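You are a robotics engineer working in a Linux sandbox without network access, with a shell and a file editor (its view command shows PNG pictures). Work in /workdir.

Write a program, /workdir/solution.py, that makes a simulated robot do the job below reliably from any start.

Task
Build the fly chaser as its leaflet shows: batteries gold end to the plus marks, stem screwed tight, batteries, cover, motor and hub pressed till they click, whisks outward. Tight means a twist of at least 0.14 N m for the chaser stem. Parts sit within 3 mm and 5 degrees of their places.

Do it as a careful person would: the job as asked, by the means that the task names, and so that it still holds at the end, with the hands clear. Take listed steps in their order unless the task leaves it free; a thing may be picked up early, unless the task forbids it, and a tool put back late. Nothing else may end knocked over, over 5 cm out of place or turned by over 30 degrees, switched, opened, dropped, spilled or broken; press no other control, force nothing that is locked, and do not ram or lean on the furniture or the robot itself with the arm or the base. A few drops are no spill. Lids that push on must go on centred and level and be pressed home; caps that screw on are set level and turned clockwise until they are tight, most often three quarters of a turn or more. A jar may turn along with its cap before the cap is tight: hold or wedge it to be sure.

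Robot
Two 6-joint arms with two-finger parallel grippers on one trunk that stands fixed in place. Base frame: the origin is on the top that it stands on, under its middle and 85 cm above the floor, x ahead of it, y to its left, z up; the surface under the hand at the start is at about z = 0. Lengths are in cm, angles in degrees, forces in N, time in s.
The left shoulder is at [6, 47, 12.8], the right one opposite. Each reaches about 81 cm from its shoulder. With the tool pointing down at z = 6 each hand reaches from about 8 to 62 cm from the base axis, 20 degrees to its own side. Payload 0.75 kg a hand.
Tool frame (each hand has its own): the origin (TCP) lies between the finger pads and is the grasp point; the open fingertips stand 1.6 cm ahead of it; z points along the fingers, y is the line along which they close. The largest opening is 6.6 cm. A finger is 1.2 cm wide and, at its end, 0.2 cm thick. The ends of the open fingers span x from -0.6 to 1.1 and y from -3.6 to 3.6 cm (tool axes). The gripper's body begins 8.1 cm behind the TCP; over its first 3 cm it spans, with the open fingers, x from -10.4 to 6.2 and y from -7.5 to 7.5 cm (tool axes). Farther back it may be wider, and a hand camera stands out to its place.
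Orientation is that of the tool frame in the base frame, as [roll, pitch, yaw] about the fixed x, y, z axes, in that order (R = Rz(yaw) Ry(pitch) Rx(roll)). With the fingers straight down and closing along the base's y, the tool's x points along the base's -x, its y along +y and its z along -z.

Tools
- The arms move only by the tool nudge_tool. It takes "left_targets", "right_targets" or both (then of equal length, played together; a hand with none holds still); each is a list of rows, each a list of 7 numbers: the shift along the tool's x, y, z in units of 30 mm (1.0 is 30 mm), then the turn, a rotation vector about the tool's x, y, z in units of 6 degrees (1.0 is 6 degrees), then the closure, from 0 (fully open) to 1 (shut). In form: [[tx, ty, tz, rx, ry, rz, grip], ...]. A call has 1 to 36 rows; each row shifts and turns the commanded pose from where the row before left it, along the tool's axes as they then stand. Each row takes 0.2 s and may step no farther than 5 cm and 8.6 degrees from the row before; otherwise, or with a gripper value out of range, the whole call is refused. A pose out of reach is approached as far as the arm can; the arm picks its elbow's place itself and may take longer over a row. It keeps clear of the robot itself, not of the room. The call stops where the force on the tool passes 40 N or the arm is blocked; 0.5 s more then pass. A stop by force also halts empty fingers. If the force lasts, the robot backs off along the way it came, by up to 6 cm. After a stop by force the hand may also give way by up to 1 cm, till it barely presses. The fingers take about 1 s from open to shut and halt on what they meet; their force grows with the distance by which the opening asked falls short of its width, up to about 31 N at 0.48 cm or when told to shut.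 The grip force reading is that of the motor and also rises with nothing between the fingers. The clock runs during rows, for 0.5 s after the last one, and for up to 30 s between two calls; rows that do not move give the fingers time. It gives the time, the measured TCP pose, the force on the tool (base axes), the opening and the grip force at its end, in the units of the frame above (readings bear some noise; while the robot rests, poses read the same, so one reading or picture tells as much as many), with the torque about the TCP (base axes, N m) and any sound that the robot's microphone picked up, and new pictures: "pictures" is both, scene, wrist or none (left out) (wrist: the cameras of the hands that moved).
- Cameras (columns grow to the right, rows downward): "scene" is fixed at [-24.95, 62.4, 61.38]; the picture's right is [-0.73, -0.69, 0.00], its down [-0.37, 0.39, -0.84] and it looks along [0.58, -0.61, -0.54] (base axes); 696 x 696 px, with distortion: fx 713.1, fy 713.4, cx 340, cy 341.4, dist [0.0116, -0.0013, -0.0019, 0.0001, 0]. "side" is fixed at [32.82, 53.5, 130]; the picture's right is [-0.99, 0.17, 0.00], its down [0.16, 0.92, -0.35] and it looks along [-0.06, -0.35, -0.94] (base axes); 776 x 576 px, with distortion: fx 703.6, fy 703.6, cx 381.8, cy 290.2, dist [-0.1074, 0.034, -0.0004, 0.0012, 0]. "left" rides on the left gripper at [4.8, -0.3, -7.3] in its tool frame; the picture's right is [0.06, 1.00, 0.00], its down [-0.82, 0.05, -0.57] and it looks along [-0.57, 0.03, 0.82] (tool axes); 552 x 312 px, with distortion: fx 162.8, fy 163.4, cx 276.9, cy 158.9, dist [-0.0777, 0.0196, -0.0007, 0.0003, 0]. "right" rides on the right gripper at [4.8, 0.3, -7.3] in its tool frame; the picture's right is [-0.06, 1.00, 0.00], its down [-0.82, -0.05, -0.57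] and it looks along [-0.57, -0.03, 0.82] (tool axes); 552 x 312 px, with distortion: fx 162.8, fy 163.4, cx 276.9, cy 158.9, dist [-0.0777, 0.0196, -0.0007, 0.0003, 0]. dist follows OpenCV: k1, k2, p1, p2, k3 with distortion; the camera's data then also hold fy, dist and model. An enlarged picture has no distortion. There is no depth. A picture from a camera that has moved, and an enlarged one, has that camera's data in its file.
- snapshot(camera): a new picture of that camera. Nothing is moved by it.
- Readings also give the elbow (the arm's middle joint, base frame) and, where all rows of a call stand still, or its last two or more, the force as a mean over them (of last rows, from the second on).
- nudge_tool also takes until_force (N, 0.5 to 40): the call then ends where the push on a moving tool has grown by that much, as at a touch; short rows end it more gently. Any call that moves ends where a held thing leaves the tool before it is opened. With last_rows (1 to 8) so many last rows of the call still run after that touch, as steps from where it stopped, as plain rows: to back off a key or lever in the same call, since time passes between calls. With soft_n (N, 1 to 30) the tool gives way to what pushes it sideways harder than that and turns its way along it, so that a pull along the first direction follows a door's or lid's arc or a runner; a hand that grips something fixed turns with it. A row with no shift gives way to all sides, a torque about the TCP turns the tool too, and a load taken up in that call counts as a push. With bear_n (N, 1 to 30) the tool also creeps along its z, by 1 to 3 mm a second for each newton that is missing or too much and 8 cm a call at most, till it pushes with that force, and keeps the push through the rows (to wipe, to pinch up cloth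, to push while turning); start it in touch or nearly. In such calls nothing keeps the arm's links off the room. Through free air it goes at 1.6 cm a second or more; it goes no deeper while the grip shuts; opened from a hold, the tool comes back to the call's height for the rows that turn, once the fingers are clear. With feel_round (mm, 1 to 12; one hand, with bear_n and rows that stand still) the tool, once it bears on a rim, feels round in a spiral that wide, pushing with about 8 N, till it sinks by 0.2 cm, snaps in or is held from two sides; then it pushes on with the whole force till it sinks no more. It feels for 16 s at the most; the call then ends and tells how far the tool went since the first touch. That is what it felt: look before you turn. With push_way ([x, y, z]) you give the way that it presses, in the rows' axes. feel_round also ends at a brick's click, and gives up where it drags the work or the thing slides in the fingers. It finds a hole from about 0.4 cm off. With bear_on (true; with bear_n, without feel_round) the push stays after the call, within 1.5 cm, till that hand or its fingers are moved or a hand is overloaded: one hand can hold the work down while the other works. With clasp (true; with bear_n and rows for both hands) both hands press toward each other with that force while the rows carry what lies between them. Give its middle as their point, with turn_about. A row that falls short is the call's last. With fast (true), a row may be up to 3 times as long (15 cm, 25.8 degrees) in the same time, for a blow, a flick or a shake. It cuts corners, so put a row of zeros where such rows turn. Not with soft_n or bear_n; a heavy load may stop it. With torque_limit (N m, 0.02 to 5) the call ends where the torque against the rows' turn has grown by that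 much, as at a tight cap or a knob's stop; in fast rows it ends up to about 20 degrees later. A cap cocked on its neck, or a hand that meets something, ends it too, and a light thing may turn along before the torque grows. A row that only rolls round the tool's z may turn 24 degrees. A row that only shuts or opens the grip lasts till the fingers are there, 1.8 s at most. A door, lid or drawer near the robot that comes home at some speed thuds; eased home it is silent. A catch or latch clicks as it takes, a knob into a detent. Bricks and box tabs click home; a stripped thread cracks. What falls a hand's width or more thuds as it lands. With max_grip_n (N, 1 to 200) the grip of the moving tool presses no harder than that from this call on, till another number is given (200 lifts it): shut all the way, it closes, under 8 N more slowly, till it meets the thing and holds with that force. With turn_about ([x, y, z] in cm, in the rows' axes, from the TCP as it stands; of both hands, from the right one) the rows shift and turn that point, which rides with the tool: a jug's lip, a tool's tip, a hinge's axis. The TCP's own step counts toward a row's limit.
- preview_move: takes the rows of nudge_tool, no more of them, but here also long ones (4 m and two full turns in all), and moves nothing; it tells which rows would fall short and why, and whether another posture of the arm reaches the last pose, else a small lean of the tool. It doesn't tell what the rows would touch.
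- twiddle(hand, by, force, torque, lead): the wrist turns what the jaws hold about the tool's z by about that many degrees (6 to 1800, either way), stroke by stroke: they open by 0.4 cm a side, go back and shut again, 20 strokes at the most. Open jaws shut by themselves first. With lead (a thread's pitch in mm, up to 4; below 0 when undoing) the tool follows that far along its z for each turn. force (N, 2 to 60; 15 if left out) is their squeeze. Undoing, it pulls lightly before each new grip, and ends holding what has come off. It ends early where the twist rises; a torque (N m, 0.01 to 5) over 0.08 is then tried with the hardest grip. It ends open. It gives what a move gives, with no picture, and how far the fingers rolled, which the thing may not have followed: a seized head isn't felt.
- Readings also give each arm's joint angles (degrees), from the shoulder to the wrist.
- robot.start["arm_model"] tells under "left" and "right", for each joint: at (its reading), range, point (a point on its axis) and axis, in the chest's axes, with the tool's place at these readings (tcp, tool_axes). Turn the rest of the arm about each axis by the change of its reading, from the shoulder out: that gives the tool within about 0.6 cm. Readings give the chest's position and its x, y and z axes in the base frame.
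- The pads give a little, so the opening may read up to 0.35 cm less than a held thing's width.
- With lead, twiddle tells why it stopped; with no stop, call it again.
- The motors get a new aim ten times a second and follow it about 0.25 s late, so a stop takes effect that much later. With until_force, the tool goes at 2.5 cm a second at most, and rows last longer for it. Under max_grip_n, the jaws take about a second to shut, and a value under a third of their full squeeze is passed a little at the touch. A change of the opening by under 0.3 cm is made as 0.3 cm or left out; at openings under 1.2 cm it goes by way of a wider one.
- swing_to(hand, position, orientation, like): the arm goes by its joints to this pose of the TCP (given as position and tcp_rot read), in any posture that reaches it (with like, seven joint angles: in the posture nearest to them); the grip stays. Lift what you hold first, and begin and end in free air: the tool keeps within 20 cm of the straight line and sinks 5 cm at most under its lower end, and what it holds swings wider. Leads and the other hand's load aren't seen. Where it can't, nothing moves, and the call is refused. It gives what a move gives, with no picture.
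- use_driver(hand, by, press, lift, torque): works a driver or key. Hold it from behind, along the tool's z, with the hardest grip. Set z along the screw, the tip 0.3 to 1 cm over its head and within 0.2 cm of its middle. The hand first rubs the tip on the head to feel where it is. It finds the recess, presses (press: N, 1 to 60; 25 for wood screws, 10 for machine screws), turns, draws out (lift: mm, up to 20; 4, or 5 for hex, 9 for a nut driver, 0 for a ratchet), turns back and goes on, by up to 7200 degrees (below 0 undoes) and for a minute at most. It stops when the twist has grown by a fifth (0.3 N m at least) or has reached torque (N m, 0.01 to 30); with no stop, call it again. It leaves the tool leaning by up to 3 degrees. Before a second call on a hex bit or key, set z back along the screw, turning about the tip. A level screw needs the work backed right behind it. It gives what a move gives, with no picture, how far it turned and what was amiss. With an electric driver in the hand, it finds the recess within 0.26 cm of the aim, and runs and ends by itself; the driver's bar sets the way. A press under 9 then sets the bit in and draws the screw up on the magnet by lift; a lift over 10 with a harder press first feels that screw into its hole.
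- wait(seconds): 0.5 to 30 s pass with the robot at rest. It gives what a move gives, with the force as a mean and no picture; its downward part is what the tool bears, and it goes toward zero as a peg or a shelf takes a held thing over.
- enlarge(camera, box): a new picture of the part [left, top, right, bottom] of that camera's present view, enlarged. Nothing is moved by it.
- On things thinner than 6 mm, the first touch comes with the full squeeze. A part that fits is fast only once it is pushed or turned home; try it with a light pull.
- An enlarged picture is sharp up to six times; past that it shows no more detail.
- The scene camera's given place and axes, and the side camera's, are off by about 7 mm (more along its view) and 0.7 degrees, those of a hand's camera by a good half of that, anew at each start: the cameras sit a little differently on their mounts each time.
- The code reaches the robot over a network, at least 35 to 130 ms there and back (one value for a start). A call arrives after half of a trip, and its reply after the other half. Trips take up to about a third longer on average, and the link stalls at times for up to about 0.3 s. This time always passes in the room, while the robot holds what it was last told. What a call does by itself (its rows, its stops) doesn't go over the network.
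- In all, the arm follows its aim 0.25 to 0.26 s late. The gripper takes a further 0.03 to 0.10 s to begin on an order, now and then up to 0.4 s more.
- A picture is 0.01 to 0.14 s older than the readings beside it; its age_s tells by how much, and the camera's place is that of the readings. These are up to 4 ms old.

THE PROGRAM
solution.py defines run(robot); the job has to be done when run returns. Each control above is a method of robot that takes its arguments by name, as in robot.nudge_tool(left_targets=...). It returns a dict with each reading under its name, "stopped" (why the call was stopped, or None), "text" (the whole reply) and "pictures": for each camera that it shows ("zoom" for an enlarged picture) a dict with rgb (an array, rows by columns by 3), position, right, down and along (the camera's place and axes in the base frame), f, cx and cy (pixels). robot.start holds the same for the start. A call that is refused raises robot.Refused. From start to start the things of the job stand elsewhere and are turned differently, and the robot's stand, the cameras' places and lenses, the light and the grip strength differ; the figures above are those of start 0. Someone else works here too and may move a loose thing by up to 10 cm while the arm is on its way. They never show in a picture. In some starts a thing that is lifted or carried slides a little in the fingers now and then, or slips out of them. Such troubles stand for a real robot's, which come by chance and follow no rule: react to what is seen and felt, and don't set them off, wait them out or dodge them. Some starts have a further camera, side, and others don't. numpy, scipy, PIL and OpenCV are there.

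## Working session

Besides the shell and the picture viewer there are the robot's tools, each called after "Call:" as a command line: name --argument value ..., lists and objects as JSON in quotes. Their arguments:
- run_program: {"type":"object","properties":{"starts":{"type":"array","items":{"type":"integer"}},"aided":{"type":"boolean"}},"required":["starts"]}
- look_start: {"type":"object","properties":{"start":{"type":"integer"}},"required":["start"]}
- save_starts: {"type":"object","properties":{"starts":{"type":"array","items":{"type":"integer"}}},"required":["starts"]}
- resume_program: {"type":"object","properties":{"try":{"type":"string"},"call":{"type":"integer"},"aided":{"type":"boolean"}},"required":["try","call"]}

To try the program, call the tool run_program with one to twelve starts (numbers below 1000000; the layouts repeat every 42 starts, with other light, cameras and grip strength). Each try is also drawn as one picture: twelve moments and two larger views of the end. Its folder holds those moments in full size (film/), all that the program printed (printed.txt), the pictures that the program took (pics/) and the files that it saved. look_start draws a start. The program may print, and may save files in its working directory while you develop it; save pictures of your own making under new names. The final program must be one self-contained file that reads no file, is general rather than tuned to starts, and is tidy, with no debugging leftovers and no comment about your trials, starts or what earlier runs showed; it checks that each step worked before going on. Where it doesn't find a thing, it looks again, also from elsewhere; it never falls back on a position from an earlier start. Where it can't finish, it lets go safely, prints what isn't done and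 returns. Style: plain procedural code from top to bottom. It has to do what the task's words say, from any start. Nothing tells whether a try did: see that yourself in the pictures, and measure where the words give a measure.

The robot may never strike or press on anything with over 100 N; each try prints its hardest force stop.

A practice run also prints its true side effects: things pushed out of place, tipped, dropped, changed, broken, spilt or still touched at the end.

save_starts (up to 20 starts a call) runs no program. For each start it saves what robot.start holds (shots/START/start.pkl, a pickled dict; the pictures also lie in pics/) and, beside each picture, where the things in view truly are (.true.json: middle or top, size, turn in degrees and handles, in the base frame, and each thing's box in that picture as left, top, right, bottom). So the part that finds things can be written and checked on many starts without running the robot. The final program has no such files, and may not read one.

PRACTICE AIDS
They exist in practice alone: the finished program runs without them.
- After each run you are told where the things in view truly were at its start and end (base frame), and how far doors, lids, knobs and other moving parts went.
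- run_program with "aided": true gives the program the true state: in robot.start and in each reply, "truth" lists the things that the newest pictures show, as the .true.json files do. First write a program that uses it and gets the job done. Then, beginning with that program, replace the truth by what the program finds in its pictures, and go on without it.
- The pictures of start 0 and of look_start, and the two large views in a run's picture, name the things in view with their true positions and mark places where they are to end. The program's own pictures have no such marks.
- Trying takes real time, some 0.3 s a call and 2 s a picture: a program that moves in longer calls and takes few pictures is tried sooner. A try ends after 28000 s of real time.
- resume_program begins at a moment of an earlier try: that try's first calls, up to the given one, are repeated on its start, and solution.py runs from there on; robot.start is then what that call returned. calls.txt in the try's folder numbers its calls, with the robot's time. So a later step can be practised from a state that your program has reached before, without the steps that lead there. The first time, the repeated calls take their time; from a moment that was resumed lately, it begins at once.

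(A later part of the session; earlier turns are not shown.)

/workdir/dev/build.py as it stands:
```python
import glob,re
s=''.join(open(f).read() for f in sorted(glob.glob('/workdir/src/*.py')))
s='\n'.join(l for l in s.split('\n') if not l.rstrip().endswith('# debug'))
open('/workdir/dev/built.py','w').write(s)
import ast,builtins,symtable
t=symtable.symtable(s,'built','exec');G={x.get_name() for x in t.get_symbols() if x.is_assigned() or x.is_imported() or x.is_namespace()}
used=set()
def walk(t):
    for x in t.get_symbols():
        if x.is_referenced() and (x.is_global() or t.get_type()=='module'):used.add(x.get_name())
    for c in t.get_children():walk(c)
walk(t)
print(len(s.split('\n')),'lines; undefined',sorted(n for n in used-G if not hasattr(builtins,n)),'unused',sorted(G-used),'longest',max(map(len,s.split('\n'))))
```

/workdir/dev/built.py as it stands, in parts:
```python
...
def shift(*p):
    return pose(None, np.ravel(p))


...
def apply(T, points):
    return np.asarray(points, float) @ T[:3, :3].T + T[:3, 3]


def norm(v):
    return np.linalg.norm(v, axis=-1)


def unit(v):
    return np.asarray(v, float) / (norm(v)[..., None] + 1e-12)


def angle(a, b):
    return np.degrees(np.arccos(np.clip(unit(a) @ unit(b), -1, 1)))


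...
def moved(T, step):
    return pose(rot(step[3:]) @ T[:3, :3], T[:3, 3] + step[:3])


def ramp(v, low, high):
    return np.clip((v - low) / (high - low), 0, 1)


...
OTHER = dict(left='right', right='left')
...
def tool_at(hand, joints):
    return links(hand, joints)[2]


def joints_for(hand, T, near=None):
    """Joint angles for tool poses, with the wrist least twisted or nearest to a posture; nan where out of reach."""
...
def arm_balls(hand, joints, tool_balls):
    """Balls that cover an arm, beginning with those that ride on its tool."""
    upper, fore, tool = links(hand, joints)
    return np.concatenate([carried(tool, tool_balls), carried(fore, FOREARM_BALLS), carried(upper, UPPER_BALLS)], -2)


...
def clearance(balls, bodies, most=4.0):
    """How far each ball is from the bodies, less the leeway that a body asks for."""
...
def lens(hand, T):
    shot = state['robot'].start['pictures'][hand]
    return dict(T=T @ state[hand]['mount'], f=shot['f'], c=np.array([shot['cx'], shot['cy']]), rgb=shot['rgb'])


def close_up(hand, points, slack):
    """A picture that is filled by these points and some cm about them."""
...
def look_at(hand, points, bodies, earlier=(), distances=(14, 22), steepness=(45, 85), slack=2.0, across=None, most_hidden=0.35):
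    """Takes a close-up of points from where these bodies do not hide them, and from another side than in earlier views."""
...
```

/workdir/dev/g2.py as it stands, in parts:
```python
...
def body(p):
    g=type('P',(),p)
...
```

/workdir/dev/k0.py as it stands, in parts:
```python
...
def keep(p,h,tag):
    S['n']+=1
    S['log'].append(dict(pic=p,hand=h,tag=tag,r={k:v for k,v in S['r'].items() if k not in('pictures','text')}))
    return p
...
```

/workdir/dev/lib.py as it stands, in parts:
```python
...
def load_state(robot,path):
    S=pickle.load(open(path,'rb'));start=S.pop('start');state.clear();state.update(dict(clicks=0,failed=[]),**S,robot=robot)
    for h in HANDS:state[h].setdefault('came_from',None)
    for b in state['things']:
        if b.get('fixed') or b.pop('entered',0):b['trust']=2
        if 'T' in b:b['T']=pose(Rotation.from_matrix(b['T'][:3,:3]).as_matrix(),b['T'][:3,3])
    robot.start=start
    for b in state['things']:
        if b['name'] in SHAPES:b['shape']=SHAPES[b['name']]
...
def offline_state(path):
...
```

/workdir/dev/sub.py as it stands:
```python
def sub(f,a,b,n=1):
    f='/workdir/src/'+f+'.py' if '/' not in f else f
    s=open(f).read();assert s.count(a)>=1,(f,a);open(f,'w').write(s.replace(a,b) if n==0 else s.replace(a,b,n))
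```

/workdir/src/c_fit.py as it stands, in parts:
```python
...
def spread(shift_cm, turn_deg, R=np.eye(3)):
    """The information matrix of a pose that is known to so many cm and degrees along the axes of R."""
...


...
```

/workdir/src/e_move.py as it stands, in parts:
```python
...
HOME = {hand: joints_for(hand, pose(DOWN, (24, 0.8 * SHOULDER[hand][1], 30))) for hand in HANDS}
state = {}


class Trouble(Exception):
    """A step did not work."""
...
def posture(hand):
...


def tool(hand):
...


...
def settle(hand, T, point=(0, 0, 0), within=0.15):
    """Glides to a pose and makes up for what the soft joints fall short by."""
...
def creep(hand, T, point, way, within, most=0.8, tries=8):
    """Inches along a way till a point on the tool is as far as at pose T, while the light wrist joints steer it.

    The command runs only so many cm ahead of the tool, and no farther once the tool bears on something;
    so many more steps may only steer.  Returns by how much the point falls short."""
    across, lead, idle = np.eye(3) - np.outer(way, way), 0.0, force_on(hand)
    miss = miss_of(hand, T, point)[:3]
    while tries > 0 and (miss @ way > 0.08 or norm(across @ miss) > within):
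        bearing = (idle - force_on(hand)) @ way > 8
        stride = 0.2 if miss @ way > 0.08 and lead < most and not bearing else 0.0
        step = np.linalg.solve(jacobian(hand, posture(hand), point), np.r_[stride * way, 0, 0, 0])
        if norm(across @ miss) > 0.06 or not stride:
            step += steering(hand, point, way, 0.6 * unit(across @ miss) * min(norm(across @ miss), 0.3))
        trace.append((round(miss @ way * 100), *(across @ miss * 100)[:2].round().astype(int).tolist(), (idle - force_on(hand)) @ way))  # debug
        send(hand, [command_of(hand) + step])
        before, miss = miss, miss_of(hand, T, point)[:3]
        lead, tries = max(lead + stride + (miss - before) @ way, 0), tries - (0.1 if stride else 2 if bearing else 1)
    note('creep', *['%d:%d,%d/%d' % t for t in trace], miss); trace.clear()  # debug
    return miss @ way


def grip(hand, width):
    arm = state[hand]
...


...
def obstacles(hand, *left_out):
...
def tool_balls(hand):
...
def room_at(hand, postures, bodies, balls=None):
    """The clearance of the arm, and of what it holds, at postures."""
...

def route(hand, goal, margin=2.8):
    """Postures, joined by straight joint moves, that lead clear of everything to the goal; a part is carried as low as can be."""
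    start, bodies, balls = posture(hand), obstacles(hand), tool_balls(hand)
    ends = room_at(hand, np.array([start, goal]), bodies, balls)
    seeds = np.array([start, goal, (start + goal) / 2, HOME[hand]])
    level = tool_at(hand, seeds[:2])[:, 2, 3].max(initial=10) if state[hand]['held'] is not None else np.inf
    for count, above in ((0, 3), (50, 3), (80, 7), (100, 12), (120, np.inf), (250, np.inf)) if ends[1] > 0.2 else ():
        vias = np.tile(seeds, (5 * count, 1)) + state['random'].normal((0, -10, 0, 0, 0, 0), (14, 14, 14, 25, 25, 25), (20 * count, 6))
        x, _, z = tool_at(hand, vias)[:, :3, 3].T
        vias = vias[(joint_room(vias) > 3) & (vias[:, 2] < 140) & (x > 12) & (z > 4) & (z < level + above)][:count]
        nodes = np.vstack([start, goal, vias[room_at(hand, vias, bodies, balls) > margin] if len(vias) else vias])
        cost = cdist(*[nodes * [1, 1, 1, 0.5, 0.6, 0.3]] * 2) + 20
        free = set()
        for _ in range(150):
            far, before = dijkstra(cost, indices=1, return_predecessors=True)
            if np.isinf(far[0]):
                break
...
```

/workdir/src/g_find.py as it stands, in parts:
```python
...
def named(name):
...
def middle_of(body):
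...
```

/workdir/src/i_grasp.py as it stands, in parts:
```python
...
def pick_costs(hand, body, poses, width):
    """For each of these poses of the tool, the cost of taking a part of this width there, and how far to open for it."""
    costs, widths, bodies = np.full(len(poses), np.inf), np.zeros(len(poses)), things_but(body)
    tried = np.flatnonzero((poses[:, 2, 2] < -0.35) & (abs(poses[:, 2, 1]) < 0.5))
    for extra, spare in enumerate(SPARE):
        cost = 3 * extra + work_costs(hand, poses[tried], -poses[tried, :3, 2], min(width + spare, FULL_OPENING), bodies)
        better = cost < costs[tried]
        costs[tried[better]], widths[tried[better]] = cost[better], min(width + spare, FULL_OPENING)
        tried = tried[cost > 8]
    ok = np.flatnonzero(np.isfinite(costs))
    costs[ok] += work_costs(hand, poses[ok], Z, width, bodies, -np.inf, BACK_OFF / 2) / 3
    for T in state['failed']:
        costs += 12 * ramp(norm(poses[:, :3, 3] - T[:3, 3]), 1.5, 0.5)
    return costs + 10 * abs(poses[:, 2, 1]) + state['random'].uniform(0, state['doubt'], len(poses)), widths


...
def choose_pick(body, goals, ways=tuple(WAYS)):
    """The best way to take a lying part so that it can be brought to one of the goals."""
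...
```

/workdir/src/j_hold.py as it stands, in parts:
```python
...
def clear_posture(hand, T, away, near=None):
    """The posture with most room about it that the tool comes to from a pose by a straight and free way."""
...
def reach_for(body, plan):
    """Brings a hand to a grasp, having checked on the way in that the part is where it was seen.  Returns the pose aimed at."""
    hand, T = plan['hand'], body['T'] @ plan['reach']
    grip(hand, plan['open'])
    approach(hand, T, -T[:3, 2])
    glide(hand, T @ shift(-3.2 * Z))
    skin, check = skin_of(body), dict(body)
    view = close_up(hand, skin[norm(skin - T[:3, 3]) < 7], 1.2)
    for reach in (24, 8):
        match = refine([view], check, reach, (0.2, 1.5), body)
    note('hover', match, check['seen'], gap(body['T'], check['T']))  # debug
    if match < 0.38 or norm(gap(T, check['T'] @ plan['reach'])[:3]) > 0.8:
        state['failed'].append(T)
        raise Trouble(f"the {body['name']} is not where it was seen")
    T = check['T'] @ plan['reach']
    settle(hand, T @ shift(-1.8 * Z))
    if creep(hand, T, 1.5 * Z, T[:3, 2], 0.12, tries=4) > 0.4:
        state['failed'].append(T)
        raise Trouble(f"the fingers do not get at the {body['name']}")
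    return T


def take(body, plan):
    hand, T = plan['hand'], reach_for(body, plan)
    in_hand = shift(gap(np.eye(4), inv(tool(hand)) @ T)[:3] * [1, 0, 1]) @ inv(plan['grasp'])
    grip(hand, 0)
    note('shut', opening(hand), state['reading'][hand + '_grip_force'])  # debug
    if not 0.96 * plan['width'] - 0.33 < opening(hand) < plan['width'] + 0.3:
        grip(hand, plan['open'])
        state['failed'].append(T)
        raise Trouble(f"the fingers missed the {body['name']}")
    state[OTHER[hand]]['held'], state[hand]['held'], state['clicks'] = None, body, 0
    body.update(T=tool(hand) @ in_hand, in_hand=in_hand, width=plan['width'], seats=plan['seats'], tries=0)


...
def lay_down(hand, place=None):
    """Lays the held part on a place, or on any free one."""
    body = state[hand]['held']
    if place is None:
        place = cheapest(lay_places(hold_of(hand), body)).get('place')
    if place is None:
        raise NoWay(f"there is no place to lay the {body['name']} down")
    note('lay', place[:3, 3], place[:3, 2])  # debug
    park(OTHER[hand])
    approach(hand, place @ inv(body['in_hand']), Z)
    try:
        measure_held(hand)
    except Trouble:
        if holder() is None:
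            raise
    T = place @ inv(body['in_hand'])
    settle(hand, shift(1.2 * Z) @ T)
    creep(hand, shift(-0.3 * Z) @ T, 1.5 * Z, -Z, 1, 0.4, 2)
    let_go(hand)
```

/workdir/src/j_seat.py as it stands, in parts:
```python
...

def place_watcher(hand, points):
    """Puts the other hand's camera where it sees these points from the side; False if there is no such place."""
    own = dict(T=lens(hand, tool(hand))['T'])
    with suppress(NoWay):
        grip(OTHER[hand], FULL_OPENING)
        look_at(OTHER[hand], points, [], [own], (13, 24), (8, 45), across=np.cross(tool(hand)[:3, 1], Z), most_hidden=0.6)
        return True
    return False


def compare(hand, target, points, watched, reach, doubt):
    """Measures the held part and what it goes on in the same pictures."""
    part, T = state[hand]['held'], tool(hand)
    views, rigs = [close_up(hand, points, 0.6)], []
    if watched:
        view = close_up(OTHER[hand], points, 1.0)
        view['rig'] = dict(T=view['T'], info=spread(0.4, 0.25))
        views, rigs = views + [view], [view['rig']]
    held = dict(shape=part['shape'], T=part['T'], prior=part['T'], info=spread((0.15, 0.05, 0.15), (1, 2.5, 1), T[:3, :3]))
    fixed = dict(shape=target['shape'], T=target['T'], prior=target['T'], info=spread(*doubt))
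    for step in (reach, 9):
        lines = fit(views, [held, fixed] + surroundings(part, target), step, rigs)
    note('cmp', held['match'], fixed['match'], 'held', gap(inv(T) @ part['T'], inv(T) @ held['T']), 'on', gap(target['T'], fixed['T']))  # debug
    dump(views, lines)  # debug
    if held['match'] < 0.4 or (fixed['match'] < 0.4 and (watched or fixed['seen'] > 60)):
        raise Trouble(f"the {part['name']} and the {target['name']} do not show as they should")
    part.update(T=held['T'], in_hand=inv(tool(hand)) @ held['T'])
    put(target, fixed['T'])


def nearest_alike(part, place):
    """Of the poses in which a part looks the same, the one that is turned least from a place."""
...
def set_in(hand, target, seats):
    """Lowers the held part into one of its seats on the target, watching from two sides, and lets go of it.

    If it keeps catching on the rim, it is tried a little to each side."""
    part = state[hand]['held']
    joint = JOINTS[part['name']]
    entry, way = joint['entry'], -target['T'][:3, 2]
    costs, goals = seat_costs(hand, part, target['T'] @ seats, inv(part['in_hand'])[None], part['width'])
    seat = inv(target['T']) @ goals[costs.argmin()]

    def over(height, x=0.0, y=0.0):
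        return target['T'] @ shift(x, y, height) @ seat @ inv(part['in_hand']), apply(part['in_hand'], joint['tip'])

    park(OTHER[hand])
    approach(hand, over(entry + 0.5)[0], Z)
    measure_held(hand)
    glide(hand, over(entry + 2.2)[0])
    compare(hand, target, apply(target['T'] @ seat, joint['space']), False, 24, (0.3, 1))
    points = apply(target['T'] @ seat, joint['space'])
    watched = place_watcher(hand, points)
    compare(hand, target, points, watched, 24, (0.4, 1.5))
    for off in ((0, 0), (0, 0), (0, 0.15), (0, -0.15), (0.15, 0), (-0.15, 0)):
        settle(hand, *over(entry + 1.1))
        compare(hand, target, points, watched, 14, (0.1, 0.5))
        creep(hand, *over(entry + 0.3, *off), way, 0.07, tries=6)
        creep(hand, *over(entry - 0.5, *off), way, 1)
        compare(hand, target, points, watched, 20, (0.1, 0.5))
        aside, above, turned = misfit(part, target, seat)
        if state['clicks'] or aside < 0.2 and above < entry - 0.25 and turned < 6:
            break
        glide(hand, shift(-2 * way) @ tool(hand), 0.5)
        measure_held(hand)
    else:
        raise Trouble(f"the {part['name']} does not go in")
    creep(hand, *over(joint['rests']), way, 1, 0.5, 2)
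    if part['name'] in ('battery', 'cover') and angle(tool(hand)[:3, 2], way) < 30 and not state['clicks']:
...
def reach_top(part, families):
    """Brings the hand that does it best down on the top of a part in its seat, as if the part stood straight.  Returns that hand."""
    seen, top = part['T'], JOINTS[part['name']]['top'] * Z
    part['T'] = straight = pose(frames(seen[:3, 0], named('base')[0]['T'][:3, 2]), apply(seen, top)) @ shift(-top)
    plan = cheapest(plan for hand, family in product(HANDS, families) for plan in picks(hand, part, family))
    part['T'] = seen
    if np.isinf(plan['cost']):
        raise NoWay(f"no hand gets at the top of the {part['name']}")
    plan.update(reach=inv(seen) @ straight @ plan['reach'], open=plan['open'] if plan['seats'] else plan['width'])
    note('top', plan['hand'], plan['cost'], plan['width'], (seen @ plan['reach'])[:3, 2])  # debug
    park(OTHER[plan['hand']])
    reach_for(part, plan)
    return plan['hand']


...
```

```bash
cd /workdir; sed -n '195,220p' runs/059_start6/log.txt | cut -c1-260; ls runs/059_start6 | grep -v jpg | tr '\n' ' '; ls runs/059_start6/fit08[3-6]*; grep -n 'HOME' runs/059_start6/log.txt | cut -c1-60
```

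```text
766 misfit [ -8.65  -2.44 -19.52] 168.02
766 plan left handover 30.66 [ 6.93 -1.31  1.  ] [ 0.02  0.28 -0.96] 0.18 1.8 
772 hover 0.77 110 [ 0.01 -0.17  0.88 -2.9   0.67  0.05]
785 creep 190:-5,5/0 174:0,0/0 165:-2,5/1 150:0,5/1 136:-1,7/2 121:3,1/2 105:1,4/3 87:4,-1/4 69:0,-1/3 49:4,-3/4 31:-3,-1/4 11:1,-3/3 [-0.06 -0.01  0.12]
786 shut 0.08 33.5
790 held 0.85 [-0.   -0.02  0.74 -1.07 -3.53 -0.07]
790 carry left handover 18.95
790 meet 18.95 [0.55 0.   1.95] [-0.59  0.   -0.81]
797 held 0.84 [ 0.01 -0.01  0.11  0.52 -0.2  -0.11]
805 held 0.82 [ 0.03  0.04 -0.02  0.81 -0.12 -0.44]
810 hover 0.86 67 [-0.02 -0.22  0.09  0.88  1.12 -0.78]
820 creep 184:-3,-1/0 161:-3,-1/0 137:-5,0/0 123:-3,-1/0 99:-3,1/0 83:2,0/0 56:4,1/0 29:7,6/0 7:7,10/0 [-0.08  0.08  0.04]
821 shut 1.3 33.1
828 held 0.87 [ 0.02 -0.05  0.06  1.55 -0.04 -1.15]
828 carry right direct 2.05
833 held 0.93 [-0.01  0.02 -0.   -0.46 -0.18  0.27]
836 cmp 0.92 0.0 held [-0.01 -0.   -0.    0.02 -0.09  0.04] on [ 0.  0.  0. -0. -0.  0.]
843 cmp 0.93 0.89 held [-0.01  0.   -0.   -0.19 -0.06  0.22] on [-0.21 -0.03  0.06  0.09 -0.36  0.35]
847 cmp 0.92 0.88 held [-0.    0.    0.01 -0.22  0.04  0.16] on [ 0.04  0.01  0.01  0.34 -0.01 -0.09]
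852 creep 69:12,-6/0 70:10,-6/2 40:13,-4/6 11:-11,3/5 -9:-8,2/5 [-0.05  0.04  0.12]
866 creep 68:-5,4/0 54:3,0/1 49:4,5/0 49:5,0/2 48:4,-1/2 47:3,-6/3 47:4,-6/3 47:5,-6/3 46:7,-3/3 47:8,0/2 46:11,0/4 46:11,1/3 46:7,2/0 46:7,2/0 [ 0.07  0.03 -0.46]
869 cmp 0.83 0.84 held [-0.01 -0.02  0.01  1.41 -0.12 -0.99] on [-0.09 -0.08  0.    0.83 -0.4  -0.15]
869 misfit [-0.08  0.07  1.18] 2.04
873 held 0.94 [ 0.02  0.02 -0.02 -1.27  0.16  0.98]
878 cmp 0.92 0.86 held [-0.02  0.01  0.   -0.29 -0.13  0.15] on [ 0.02  0.02 -0.03 -0.12 -0.04  0.02]
889 creep 77:23,1/0 70:10,-3/3 68:9,-5/4 30:-13,-1/3 11:-14,4/2 -11:-9,9/2 -11:10,0/-2 -9:11,0/-2 -7:15,-1/-1 -1:11,-7/0 -9:2,12/-5 [-0.06  0.08 -0.03]
calls.txt ck_0104_stock.pkl ck_0130_battery.pkl ck_0181_battery.pkl ck_0190_battery_home.pkl ck_0215_battery.pkl ck_0258_battery.pkl ck_0267_battery_home.pkl ck_0297_cover.pkl ck_0353_cover.pkl ck_0362_cover_home.pkl ck_0389_stem.pkl ck_0426_stem.pkl ck_0512_stem.pkl ck_0519_stem_home.pkl ck_0547_motor.pkl ck_0589_motor.pkl ck_0627_motor.pkl ck_0634_motor_home.pkl ck_0662_hub.pkl ck_0716_hub.pkl ck_0751_hub.pkl ck_0758_hub_home.pkl ck_0787_whisk.pkl ck_0825_whisk.pkl ck_1523_whisk.pkl ck_1558_whisk.pkl ck_2235_whisk.pkl ck_2276_whisk.pkl ck_2285_whisk_home.pkl ck_2311_whisk.pkl ck_2352_whisk.pkl ck_2361_whisk_home.pkl film film.png log.txt pics printed.txt rec.pkl rec1.pkl rec2.pkl rec3.pkl rec4.pkl solution.py runs/059_start6/fit0836_025.jpg
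runs/059_start6/fit0843_026.jpg
runs/059_start6/fit0847_027.jpg
runs/059_start6/fit0869_028.jpg
31:190 HOME battery [([28.6, 12.1, 4.1], 169.0, 10), ([38.2,
58:267 HOME battery [([28.6, 12.1, 4.1], 169.0, 10), ([28.0,
88:362 HOME cover [([28.3, 10.5, 5.0], -11.0, 0)]
125:519 HOME stem [([20.8, 12.3, 10.1], 55.0, 0)]
158:634 HOME motor [([20.8, 12.3, 18.3], -113.0, 2)]
192:758 HOME hub [([20.9, 12.4, 20.7], 76.0, 1)]
508:2285 HOME whisk [([29.5, -15.7, 1.2], 9.0, 9), ([19.0, 4
530:2361 HOME whisk [([23.0, 20.9, 21.4], 77.0, 3), ([19.1, 
```

View /workdir/runs/059_start6/fit0847_027.jpg

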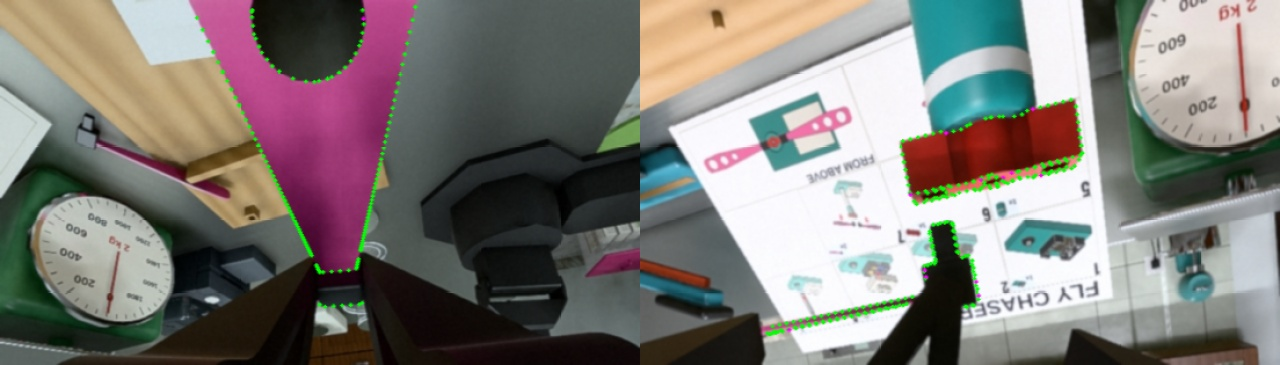

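View /workdir/runs/059_start6/fit0869_028.jpg

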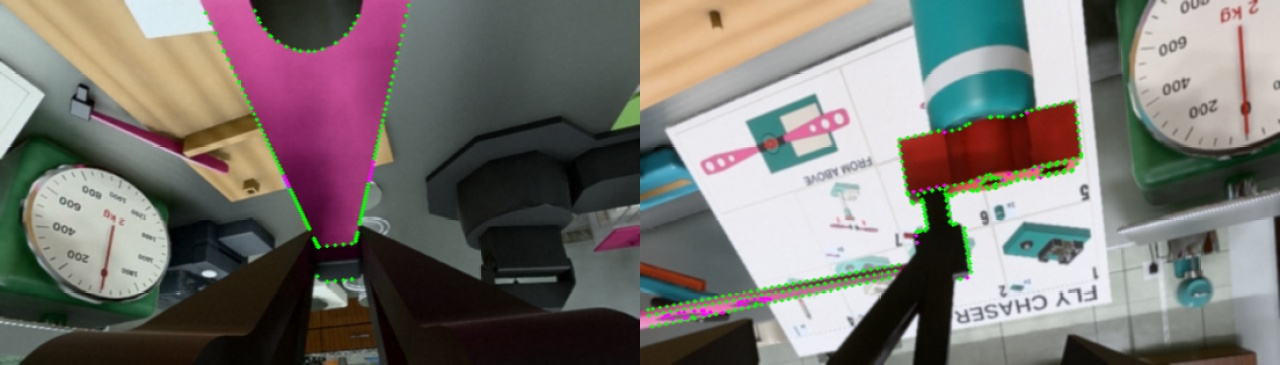

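```bash
cd /workdir; cat > dev/att.py <<'EOF'
import sys,glob,re
for d in sorted(sum((glob.glob('/workdir/runs/'+p+'*') for p in sys.argv[1:]),[])):
    out=[];cur=[];L=open(d+'/log.txt').read().split('\n');first=None
    for i,l in enumerate(L):
        w=l.split()
        if len(w)<2:continue
        if w[1]=='carry' and w[3]=='direct':cur.append('|');first=None
        if w[1]=='cmp' and first is None:first=w[3];cur.append('('+first+')')
        if w[1]=='misfit' and 'cmp' in L[i-1]:cur.append('.')
        if w[1]=='top':cur.append('p')
        if w[1]=='TROUBLE':cur.append('!')
        if w[1]=='HOME':out.append(w[2][:3]+''.join(cur));cur=[]
    print(d[14:],' '.join(out),''.join(cur),L[-2].split()[0])
EOF
python3 dev/att.py 058 059
```

```text
058_start0 bat|(0.81). bat!!!|(0.79). cov|(0.83). ste|(0.93).p mot|(0.68)!|(0.63).pp hub|(0.57).p whi|(0.75). whi!|(0.8).  1074
058_start24 bat|(0.76). bat!|(0.84). cov|(0.95). ste|(0.66)...p mot!|(0.68).pp hub|(0.79).p whi|(0.81). whi|(0.76).  1060
058_start28 bat|(0.8). bat!!|!|(0.61). cov|(0.76). ste|(0.72).p mot|(0.57).p hub|(0.61).p whi|(0.84). whi|(0.75).  977
058_start35 bat|(0.79). bat|(0.88). cov|(0.76). ste|(0.88).p mot|(0.61).pp hub|(0.85).p whi|(0.84). whi|(0.0)..p  908
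058_start4 bat!|(0.73). bat|(0.72). cov|(0.95)..p ste|!|(0.92).p mot|(0.52).p hub|(0.85).p whi|(0.8). whi|(0.73).  967
058_start7 bat|(0.75)....!|(0.75).p !|!|!!!!!!!!!!!!! 1160
058_start8 bat|(0.77). bat|(0.86). cov|(0.73). ste|(0.87).p mot|(0.52).pp hub|(0.54).p whi!|(0.87)....!|(0.81). whi|(0.82).  1061
058_start9 bat|(0.66). bat|(0.78). cov!|(0.9)....!|(0.0)..!|(0.84). ste|(0.61).p mot|(0.49).p hub!|(0.82).p whi|(0.76). whi|(0.79).  1213
059_start1 bat!!!|(0.74). bat|(0.62). !!!!!!!!!!!!!!! 568
059_start10 bat|(0.79). bat|(0.77). cov|(0.0). ste|(0.77).p mot|(0.7).pp hub|(0.82).p whi|(0.81). whi|(0.75).  987
059_start11 bat|(0.8).p bat|(0.72). cov!|(0.88). ste|(0.93).p mot!!!!|(0.48).p hub|(0.81).p whi|(0.9). whi|(0.6).  1394
059_start12 bat!!|(0.62). bat|(0.67). cov|(0.68). ste|(0.9)..p mot|(0.64).pp hub|(0.83).p whi|(0.99). whi|(0.82).  1136
059_start3 bat|(0.75). bat|(0.73). cov|(0.64). ste|(0.91).p mot|(0.59).p hub|(0.78).p whi|(0.79). whi!!!!!!!!!|(0.81).  1219
059_start5 bat|(0.67). bat|(0.8). cov|(0.88). ste!|(0.95).pp mot|(0.52)..p hub|(0.62).p whi|(0.8). whi|(0.85).  1036
059_start6 bat|(0.67). bat|(0.62). cov|(0.96). ste|(0.84).p mot|(0.59).p hub|(0.85).p whi|(0.0)......!|(0.0)......!|(0.0)......!|(0.0)......!|(0.0)......!|(0.0)......!|(0.76). whi|(0.64).  2365
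059_start7 bat|(0.64).p bat|(0.72). cov|(0.0). ste|(0.88).p mot|(0.45).p hub|(0.67).p whi|(0.85). whi|(0.0).  994
```

```bash
cd /workdir; cat > /tmp/e.py <<'EOF'
exec(open('/workdir/dev/sub.py').read())
sub('j_seat','''def place_watcher(hand, points):
    """Puts the other hand's camera where it sees these points from the side; False if there is no such place."""
    own = dict(T=lens(hand, tool(hand))['T'])
    with suppress(NoWay):
        grip(OTHER[hand], FULL_OPENING)
        look_at(OTHER[hand], points, [], [own], (13, 24), (8, 45), across=np.cross(tool(hand)[:3, 1], Z), most_hidden=0.6)
        return True
    return False


def compare(hand, target, points, watched, reach, doubt):
    """Measures the held part and what it goes on in the same pictures."""
    part, T = state[hand]['held'], tool(hand)
    views, rigs = [close_up(hand, points, 0.6)], []
    if watched:
        view = close_up(OTHER[hand], points, 1.0)
        view['rig'] = dict(T=view['T'], info=spread(0.4, 0.25))
        views, rigs = views + [view], [view['rig']]
''','''def watch(hand, points, across):
    """Puts the other hand's camera where it sees these points from the side and across a direction.  Returns its view, if any."""
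    own = dict(T=lens(hand, tool(hand))['T'])
    with suppress(NoWay):
        grip(OTHER[hand], FULL_OPENING)
        return [look_at(OTHER[hand], points, [], [own], (13, 24), (8, 45), 1.0, unit(across * [1, 1, 0]), 0.6)]
    return []


def compare(hand, target, points, aside, reach, doubt):
    """Measures the held part and what it goes on in the hand's own picture and in views from aside.  False if the target does not show."""
    part, T = state[hand]['held'], tool(hand)
    rigs = [view.setdefault('rig', dict(T=view['T'], info=spread(0.4, 0.25))) for view in aside]
    views = [close_up(hand, points, 0.6)] + aside
''')
sub('j_seat','''(watched or fixed['seen'] > 60)''','''(aside or fixed['seen'] > 60)''')
sub('j_seat','''    put(target, fixed['T'])

''','''    put(target, fixed['T'])
    return fixed['seen'] > 60

''')
sub('j_seat','''    If it keeps catching on the rim, it is tried a little to each side."""''','''    Where the hand's own camera does not see the target, or the part catches on the rim, the other one looks from two sides;
    if it keeps catching, it is tried a little to each side."""''')
sub('j_seat','''    compare(hand, target, apply(target['T'] @ seat, joint['space']), False, 24, (0.3, 1))
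    points = apply(target['T'] @ seat, joint['space'])
    watched = place_watcher(hand, points)
    compare(hand, target, points, watched, 24, (0.4, 1.5))
    for off in ((0, 0), (0, 0), (0, 0.15), (0, -0.15), (0.15, 0), (-0.15, 0)):
        settle(hand, *over(entry + 1.1))
        compare(hand, target, points, watched, 14, (0.1, 0.5))
        creep(hand, *over(entry + 0.3, *off), way, 0.07, tries=6)
        creep(hand, *over(entry - 0.5, *off), way, 1)
        compare(hand, target, points, watched, 20, (0.1, 0.5))
''','''    in_sight = compare(hand, target, apply(target['T'] @ seat, joint['space']), [], 24, (0.3, 1))
    points = apply(target['T'] @ seat, joint['space'])
    watched = watch(hand, points, np.cross(tool(hand)[:3, 1], Z))
    compare(hand, target, points, watched, 24, (0.4, 1.5))
    for attempt, off in enumerate(((0, 0), (0, 0), (0, 0), (0, 0.15), (0, -0.15), (0.15, 0), (-0.15, 0))):
        settle(hand, *over(entry + 1.1))
        views = [close_up(OTHER[hand], points, 1.0) for _ in watched]
        if views and (attempt % 2 or attempt == 0 and not in_sight):
            views += watch(hand, points, points.mean(0) - views[0]['T'][:3, 3])
        compare(hand, target, points, views, *((20, (0.3, 0.7)) if len(views) > 1 else (14, (0.1, 0.5))))
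        creep(hand, *over(entry + 0.3, *off), way, 0.07, 1.6, 6)
        creep(hand, *over(entry - 0.5, *off), way, 1)
        compare(hand, target, points, [close_up(OTHER[hand], points, 1.0) for _ in watched], 20, (0.1, 0.5))
''')
sub('e_move',"@ way > 8\n","@ way > 5 + 4 * most\n")
sub('j_hold',"0.12, tries=4) > 0.4","0.12, 1.6, 4) > 0.4")
sub('j_hold',"1.5 * Z, -Z, 1, 0.4, 2)","1.5 * Z, -Z, 1, 1.0, 2)")
sub('j_hold','''    if match < 0.38 or norm(gap(T, check['T'] @ plan['reach'])[:3]) > 0.8:
        state['failed'].append(T)
        raise Trouble(f"the {body['name']} is not where it was seen")
    T = check['T'] @ plan['reach']
''','''    change, sight = gap(T, check['T'] @ plan['reach']), unit((T - view['T'])[:3, 3])
    change[:3] += sight * (np.clip(change[:3] @ sight, -0.3, 0.3) - change[:3] @ sight)
    if match < 0.38 or norm(change[:3]) > 0.8:
        state['failed'].append(T)
        raise Trouble(f"the {body['name']} is not where it was seen")
    T = moved(T, change)
''')
EOF
python3 /tmp/e.py; grep -n 'TROUBLE\|plan\|carry\|lay\|meet' runs/059_start3/log.txt | tail -32 | cut -c1-200; ls runs/059_start3 | grep ck_ | tail
```

```text
125:530 carry right direct 4.85
158:638 plan right relay 23.7 [0.2  0.   1.78] [-0. -0. -1.] 1.79 1.8 
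163:657 carry right relay 28.27
164:657 lay [ 27.4  -19.66   1.01] [0. 0. 1.]
169:679 plan left direct 8.11 [0.55 0.   1.95] [ 0.19 -0.55 -0.81] 1.79 1.8 
174:702 carry left direct 1.28
202:790 plan left direct 1.63 [0.02 0.   1.91] [ 0.    0.21 -0.98] 1.4 1.8 
207:813 carry left direct 0.23
223:869 plan left direct 30.52 [-0.28  0.    1.97] [ 0.36 -0.29 -0.88] 1.4 0.8 lean
226:882 TROUBLE the fingers do not get at the whisk
230:904 plan left relay 42.61 [0.41 0.   1.83] [ 0.06  0.35 -0.94] 1.4 1.8 
231:905 TROUBLE no free way for the left arm
235:924 plan left relay 43.5 [4.7  0.   1.88] [ 0.02  0.15 -0.99] 1.6 1.8 
236:925 TROUBLE no free way for the left arm
240:943 plan left relay 44.76 [3.2  0.   1.88] [ 0.04  0.15 -0.99] 1.6 1.8 
241:944 TROUBLE no free way for the left arm
245:964 plan left relay 45.21 [0.48 0.   2.13] [ 0.07  0.35 -0.94] 1.4 1.8 
246:965 TROUBLE no free way for the left arm
250:987 plan left direct 44.73 [-0.41  0.    2.27] [ 0.38 -0.3  -0.88] 1.4 0.8 lean
253:1002 TROUBLE the fingers do not get at the whisk
257:1024 plan left relay 45.78 [3.2  0.   1.88] [ 0.03  0.15 -0.99] 1.6 1.8 
258:1025 TROUBLE no free way for the left arm
262:1043 plan left relay 46.51 [4.3  0.   1.88] [ 0.04  0.15 -0.99] 1.6 1.8 
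267:1066 carry left relay 32.25
268:1066 lay [38.28 33.5   2.23] [-0.09 -0.01  1.  ]
269:1066 TROUBLE no free way for the left arm
272:1079 carry left relay 30.4
273:1079 lay [26.25  0.6   2.23] [0.08 0.03 1.  ]
278:1107 plan left direct 6.39 [-0.08  0.    2.21] [ 0.05  0.05 -1.  ] 1.4 1.8 
281:1126 TROUBLE the fingers do not get at the whisk
285:1146 plan left direct 21.2 [0.2  0.   1.78] [-0.13 -0.06 -0.99] 1.4 1.8 
290:1169 carry left direct 7.43
ck_0775_hub.pkl
ck_0782_hub_home.pkl
ck_0810_whisk.pkl
ck_0852_whisk.pkl
ck_0861_whisk_home.pkl
ck_1063_whisk.pkl
ck_1100_whisk.pkl
ck_1166_whisk.pkl
ck_1206_whisk.pkl
ck_1215_whisk_home.pkl
```

```bash
cd /workdir; cat > /tmp/a.py <<'EOF'
exec(open('/workdir/dev/lib.py').read())
offline_state('059_start3/ck_0861*')
w=[b for b in named('whisk') if not b.get('fixed')][0];hub=named('hub')[0]
print([(b['name'],middle_of(b)) for b in state['things'] if 'shape' in b and b['name'] not in('zone','table','trunk')])
goals=[hub['T']@s for s in JOINTS['whisk']['seats'][1:]]
for doubt in (1,2,3,4,5,6):
    state['doubt']=doubt
    plan=choose_pick(w,goals,['relay'] if doubt>1 else tuple(WAYS))
    T=w['T']@plan['reach'];h=plan['hand']
    state['reading'][h+'_opening']=plan['open']
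    g=clear_posture(h,T,-T[:3,2])
    print(plan['way'],plan['cost'],T[:3,3],T[:3,2],tool_at(h,g)[:3,3],room_at(h,np.array([posture(h),g]),obstacles(h)),g)
    t=time.time()
    try:print(len(route(h,g)),time.time()-t)
    except NoWay as e:print(e,time.time()-t)
EOF
python3 /tmp/a.py
```

```text
[('board', array([31.14,  7.29,  1.39])), ('base', array([27.57, 13.02,  2.86])), ('leaflet', array([55.16, -4.46, 13.27])), ('scale', array([57.25, 29.16, 10.43])), ('printer', array([53.51, 47.37,  5.18])), ('whisk', array([40.82, 18.43,  1.24])), ('whisk', array([26.13, 20.39, 21.51])), ('battery', array([24.27, 13.86,  4.03])), ('battery', array([25.05, 10.73,  4.05])), ('motor', array([32.09, 14.1 , 18.17])), ('hub', array([32.11, 14.11, 20.77])), ('cover', array([24.66, 12.3 ,  4.88])), ('stem', array([32.1 , 14.19, 10.01]))]
direct 33.722090861319465 [41.41 24.9   3.95] [ 0.38 -0.3  -0.87] [39.52 26.42  8.32] [4.   3.08] [ 29.22  -1.58 126.47  10.24  26.77 -74.91]
2 0.014095067977905273
relay 35.08238766067543 [41.71 24.2   3.8 ] [ 0.07  0.35 -0.93] [41.34 22.46  8.47] [4.   1.41] [ 42.93  25.02  85.11 -18.    81.4  -51.6 ]
no free way for the left arm 6.736267328262329
relay 36.828969189707244 [41.71 24.2   3.8 ] [ 0.07  0.35 -0.93] [41.34 22.46  8.47] [4.   1.41] [ 42.93  25.02  85.11 -18.    81.4  -51.6 ]
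no free way for the left arm 6.558756351470947
relay 38.70617482433311 [41.69 24.1   4.08] [ 0.07  0.35 -0.93] [41.4  22.7   7.82] [4.  1.8] [ 42.67  25.24  86.07 -18.11  80.2  -51.47]
no free way for the left arm 7.512605667114258
relay 37.139777290563465 [41.71 24.2   3.8 ] [ 0.07  0.35 -0.93] [41.34 22.46  8.47] [4.   1.41] [ 42.93  25.02  85.11 -18.    81.4  -51.6 ]
no free way for the left arm 7.335300922393799
relay 41.602934765177196 [41.71 24.2   3.8 ] [ 0.07  0.35 -0.93] [41.34 22.46  8.47] [4.   1.41] [ 42.93  25.02  85.11 -18.    81.4  -51.6 ]
no free way for the left arm 6.552300691604614
```

```bash
cd /workdir; cat > /tmp/e.py <<'EOF'
exec(open('/workdir/dev/sub.py').read())
sub('e_move','''def route(hand, goal, margin=2.8):
    """Postures, joined by straight joint moves, that lead clear of everything to the goal; a part is carried as low as can be."""
''','''def ways_out(hand, joints, count):
    """Random postures that hold the tool above where this one does, turned alike."""
    T = np.tile(tool_at(hand, joints), (count, 1, 1))
    T[:, :3, 3] += state['random'].uniform((-0.4, -0.4, 1), (0.4, 0.4, 1), (count, 3)) * state['random'].uniform(2, 24, (count, 1))
    return joints_for(hand, T, joints)


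def route(hand, goal):
    """Postures, joined by straight joint moves, that lead clear of everything to the goal; a part is carried as low as can be."""
''')
sub('e_move','''    for count, above in ((0, 3), (50, 3), (80, 7), (100, 12), (120, np.inf), (250, np.inf)) if ends[1] > 0.2 else ():
        vias = np.tile(seeds, (5 * count, 1)) + state['random'].normal((0, -10, 0, 0, 0, 0), (14, 14, 14, 25, 25, 25), (20 * count, 6))
''','''    for count, above, margin in ROUTE_STAGES if ends[1] > 0.2 else ():
        vias = np.tile(seeds, (5 * count, 1)) + state['random'].normal((0, -10, 0, 0, 0, 0), (14, 14, 14, 25, 25, 25), (20 * count, 6))
        vias = np.vstack([ways_out(hand, joints, count // 8) for joints in (start, goal)] + [vias])
''')
sub('e_move','''state = {}
''','''# Ever freer tries at a route: how many postures on the way, how far a held part may rise, and the clearance to keep.
ROUTE_STAGES = ((0, 3, 2.8), (50, 3, 2.8), (80, 7, 2.8), (100, 12, 2.8), (120, np.inf, 2.8), (160, np.inf, 2.0), (250, np.inf, 1.3))
state = {}
''')
EOF
python3 /tmp/e.py; python3 /tmp/a.py
```

```text
[('board', array([31.14,  7.29,  1.39])), ('base', array([27.57, 13.02,  2.86])), ('leaflet', array([55.16, -4.46, 13.27])), ('scale', array([57.25, 29.16, 10.43])), ('printer', array([53.51, 47.37,  5.18])), ('whisk', array([40.82, 18.43,  1.24])), ('whisk', array([26.13, 20.39, 21.51])), ('battery', array([24.27, 13.86,  4.03])), ('battery', array([25.05, 10.73,  4.05])), ('motor', array([32.09, 14.1 , 18.17])), ('hub', array([32.11, 14.11, 20.77])), ('cover', array([24.66, 12.3 ,  4.88])), ('stem', array([32.1 , 14.19, 10.01]))]
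direct 33.722090861319465 [41.41 24.9   3.95] [ 0.38 -0.3  -0.87] [39.52 26.42  8.32] [4.   3.08] [ 29.22  -1.58 126.47  10.24  26.77 -74.91]
2 0.014740705490112305
relay 35.08238766067543 [41.71 24.2   3.8 ] [ 0.07  0.35 -0.93] [41.34 22.46  8.47] [4.   1.41] [ 42.93  25.02  85.11 -18.    81.4  -51.6 ]
no free way for the left arm 8.256369590759277
relay 36.99666732823248 [41.71 24.2   3.8 ] [ 0.07  0.35 -0.93] [41.34 22.46  8.47] [4.   1.41] [ 42.93  25.02  85.11 -18.    81.4  -51.6 ]
no free way for the left arm 8.214426279067993
relay 35.09531633734106 [41.71 24.2   3.8 ] [ 0.07  0.35 -0.93] [41.34 22.46  8.47] [4.   1.41] [ 42.93  25.02  85.11 -18.    81.4  -51.6 ]
no free way for the left arm 8.369229555130005
relay 40.70967021905297 [41.71 24.2   3.8 ] [ 0.07  0.35 -0.93] [41.34 22.46  8.47] [4.   1.41] [ 42.93  25.02  85.11 -18.    81.4  -51.6 ]
no free way for the left arm 7.935702085494995
relay 43.409271900812016 [41.71 24.2   3.8 ] [ 0.07  0.35 -0.93] [41.34 22.46  8.47] [4.   1.41] [ 42.93  25.02  85.11 -18.    81.4  -51.6 ]
no free way for the left arm 7.914402484893799
```

```bash
cd /workdir; cat > /tmp/b.py <<'EOF'
exec(open('/workdir/dev/lib.py').read())
offline_state('059_start3/ck_0861*')
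h='left';g=np.array([ 42.93,25.02,85.11,-18.,81.4,-51.6 ]);state['reading'][h+'_opening']=3.2
T=tool_at(h,g)
for d in [(0,0,0),(0,0,2),(0,0,4),(0,0,8),(0,0,12),(0,0,16),(0,0,20),(0,2,0),(0,4,0),(0,4,4),(0,8,4),(0,8,10),(2,2,2)]:
    q=joints_for(h,shift(d)@T,g);B=arm_balls(h,q,tool_balls(h))
    print(d,[(b.get('name'),round(float(clearance(B,[b]).min()),1),int(clearance(B,[b]).argmin())) for b in obstacles(h) if clearance(B,[b]).min()<3])
print(FINGERS,len(tool_balls(h)))
EOF
python3 /tmp/b.py
```

```text
(0, 0, 0) [('scale', 1.4, 85), ('motor', 2.3, 72), ('hub', 2.8, 92), ('stem', 2.8, 72)]
(0, 0, 2) [('scale', 0.3, 85), ('motor', 2.3, 72), ('hub', 2.0, 92)]
(0, 0, 4) [('scale', 0.5, 85), ('whisk', 3.0, 72), ('motor', 2.3, 72), ('hub', 1.9, 92)]
(0, 0, 8) [('scale', 0.8, 66), ('hub', 2.6, 94)]
(0, 0, 12) [('scale', 2.1, 52)]
(0, 0, 16) []
(0, 0, 20) []
(0, 2, 0) [('scale', 0.7, 85), ('motor', 2.6, 94)]
(0, 4, 0) [('scale', 0.3, 85), ('motor', 2.4, 94)]
(0, 4, 4) [('scale', -1.3, 78), ('motor', 2.4, 94), ('hub', 2.3, 94)]
(0, 8, 4) [('scale', -1.2, 78)]
(0, 8, 10) [('scale', 2.5, 64)]
(2, 2, 2) [('scale', -1.2, 85)]
72 97
```

```bash
cd /workdir; cat > /tmp/e.py <<'EOF'
exec(open('/workdir/dev/sub.py').read())
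sub('j_hold','''    hand, T = plan['hand'], body['T'] @ plan['reach']
    grip(hand, plan['open'])
''','''    hand, T = plan['hand'], body['T'] @ plan['reach']
    state['tried'].append(T)
    grip(hand, plan['open'])
''')
sub('j_hold','''        state['failed'].append(T)
''','',0)
sub('j_hold','''    state[OTHER[hand]]['held'], state[hand]['held'], state['clicks'] = None, body, 0
''','''    state['tried'].pop()
    state[OTHER[hand]]['held'], state[hand]['held'], state['clicks'] = None, body, 0
''')
sub('j_seat','''    reach_for(part, plan)
''','''    reach_for(part, plan)
    state['tried'].pop()
''')
sub('i_grasp','''    for T in state['failed']:
        costs += 12 * ramp(norm(poses[:, :3, 3] - T[:3, 3]), 1.5, 0.5)
''','''    for T in state['tried']:
        costs += ramp(norm(poses[:, :3, 3] - T[:3, 3]), 2.5, 1) * (4 + 8 * ramp(angle(poses[:, :3, 2], T[:3, 2]), 30, 8))
''')
sub('e_move',"failed=[]","tried=[]")
sub('k_job',"failed=[]","tried=[]")
sub('/workdir/dev/lib.py',"failed=[]","tried=[]")
EOF
python3 /tmp/e.py; grep -n "failed" src/*.py; sed -n '/^def reach_for/,/^def let_go/p' src/j_hold.py; cat solution.py; python3 dev/build.py
```

```text
def reach_for(body, plan):
    """Brings a hand to a grasp, having checked on the way in that the part is where it was seen.  Returns the pose aimed at."""
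    hand, T = plan['hand'], body['T'] @ plan['reach']
    state['tried'].append(T)
    grip(hand, plan['open'])
    approach(hand, T, -T[:3, 2])
    glide(hand, T @ shift(-3.2 * Z))
    skin, check = skin_of(body), dict(body)
    view = close_up(hand, skin[norm(skin - T[:3, 3]) < 7], 1.2)
    for reach in (24, 8):
        match = refine([view], check, reach, (0.2, 1.5), body)
    note('hover', match, check['seen'], gap(body['T'], check['T']))  # debug
    change, sight = gap(T, check['T'] @ plan['reach']), unit((T - view['T'])[:3, 3])
    change[:3] += sight * (np.clip(change[:3] @ sight, -0.3, 0.3) - change[:3] @ sight)
    if match < 0.38 or norm(change[:3]) > 0.8:
        raise Trouble(f"the {body['name']} is not where it was seen")
    T = moved(T, change)
    settle(hand, T @ shift(-1.8 * Z))
    if creep(hand, T, 1.5 * Z, T[:3, 2], 0.12, 1.6, 4) > 0.4:
        raise Trouble(f"the fingers do not get at the {body['name']}")
    return T


def take(body, plan):
    hand, T = plan['hand'], reach_for(body, plan)
    in_hand = shift(gap(np.eye(4), inv(tool(hand)) @ T)[:3] * [1, 0, 1]) @ inv(plan['grasp'])
    grip(hand, 0)
    note('shut', opening(hand), state['reading'][hand + '_grip_force'])  # debug
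    if not 0.96 * plan['width'] - 0.33 < opening(hand) < plan['width'] + 0.3:
        grip(hand, plan['open'])
        raise Trouble(f"the fingers missed the {body['name']}")
    state['tried'].pop()
    state[OTHER[hand]]['held'], state[hand]['held'], state['clicks'] = None, body, 0
    body.update(T=tool(hand) @ in_hand, in_hand=in_hand, width=plan['width'], seats=plan['seats'], tries=0)


def let_go(hand, spare=0.9):
exec(open('/workdir/dev/lib.py').read())
def run(robot): run_job(Rec(robot))
2239 lines; undefined [] unused ['clear_of_hand', 'heading', 'run'] longest 148
```

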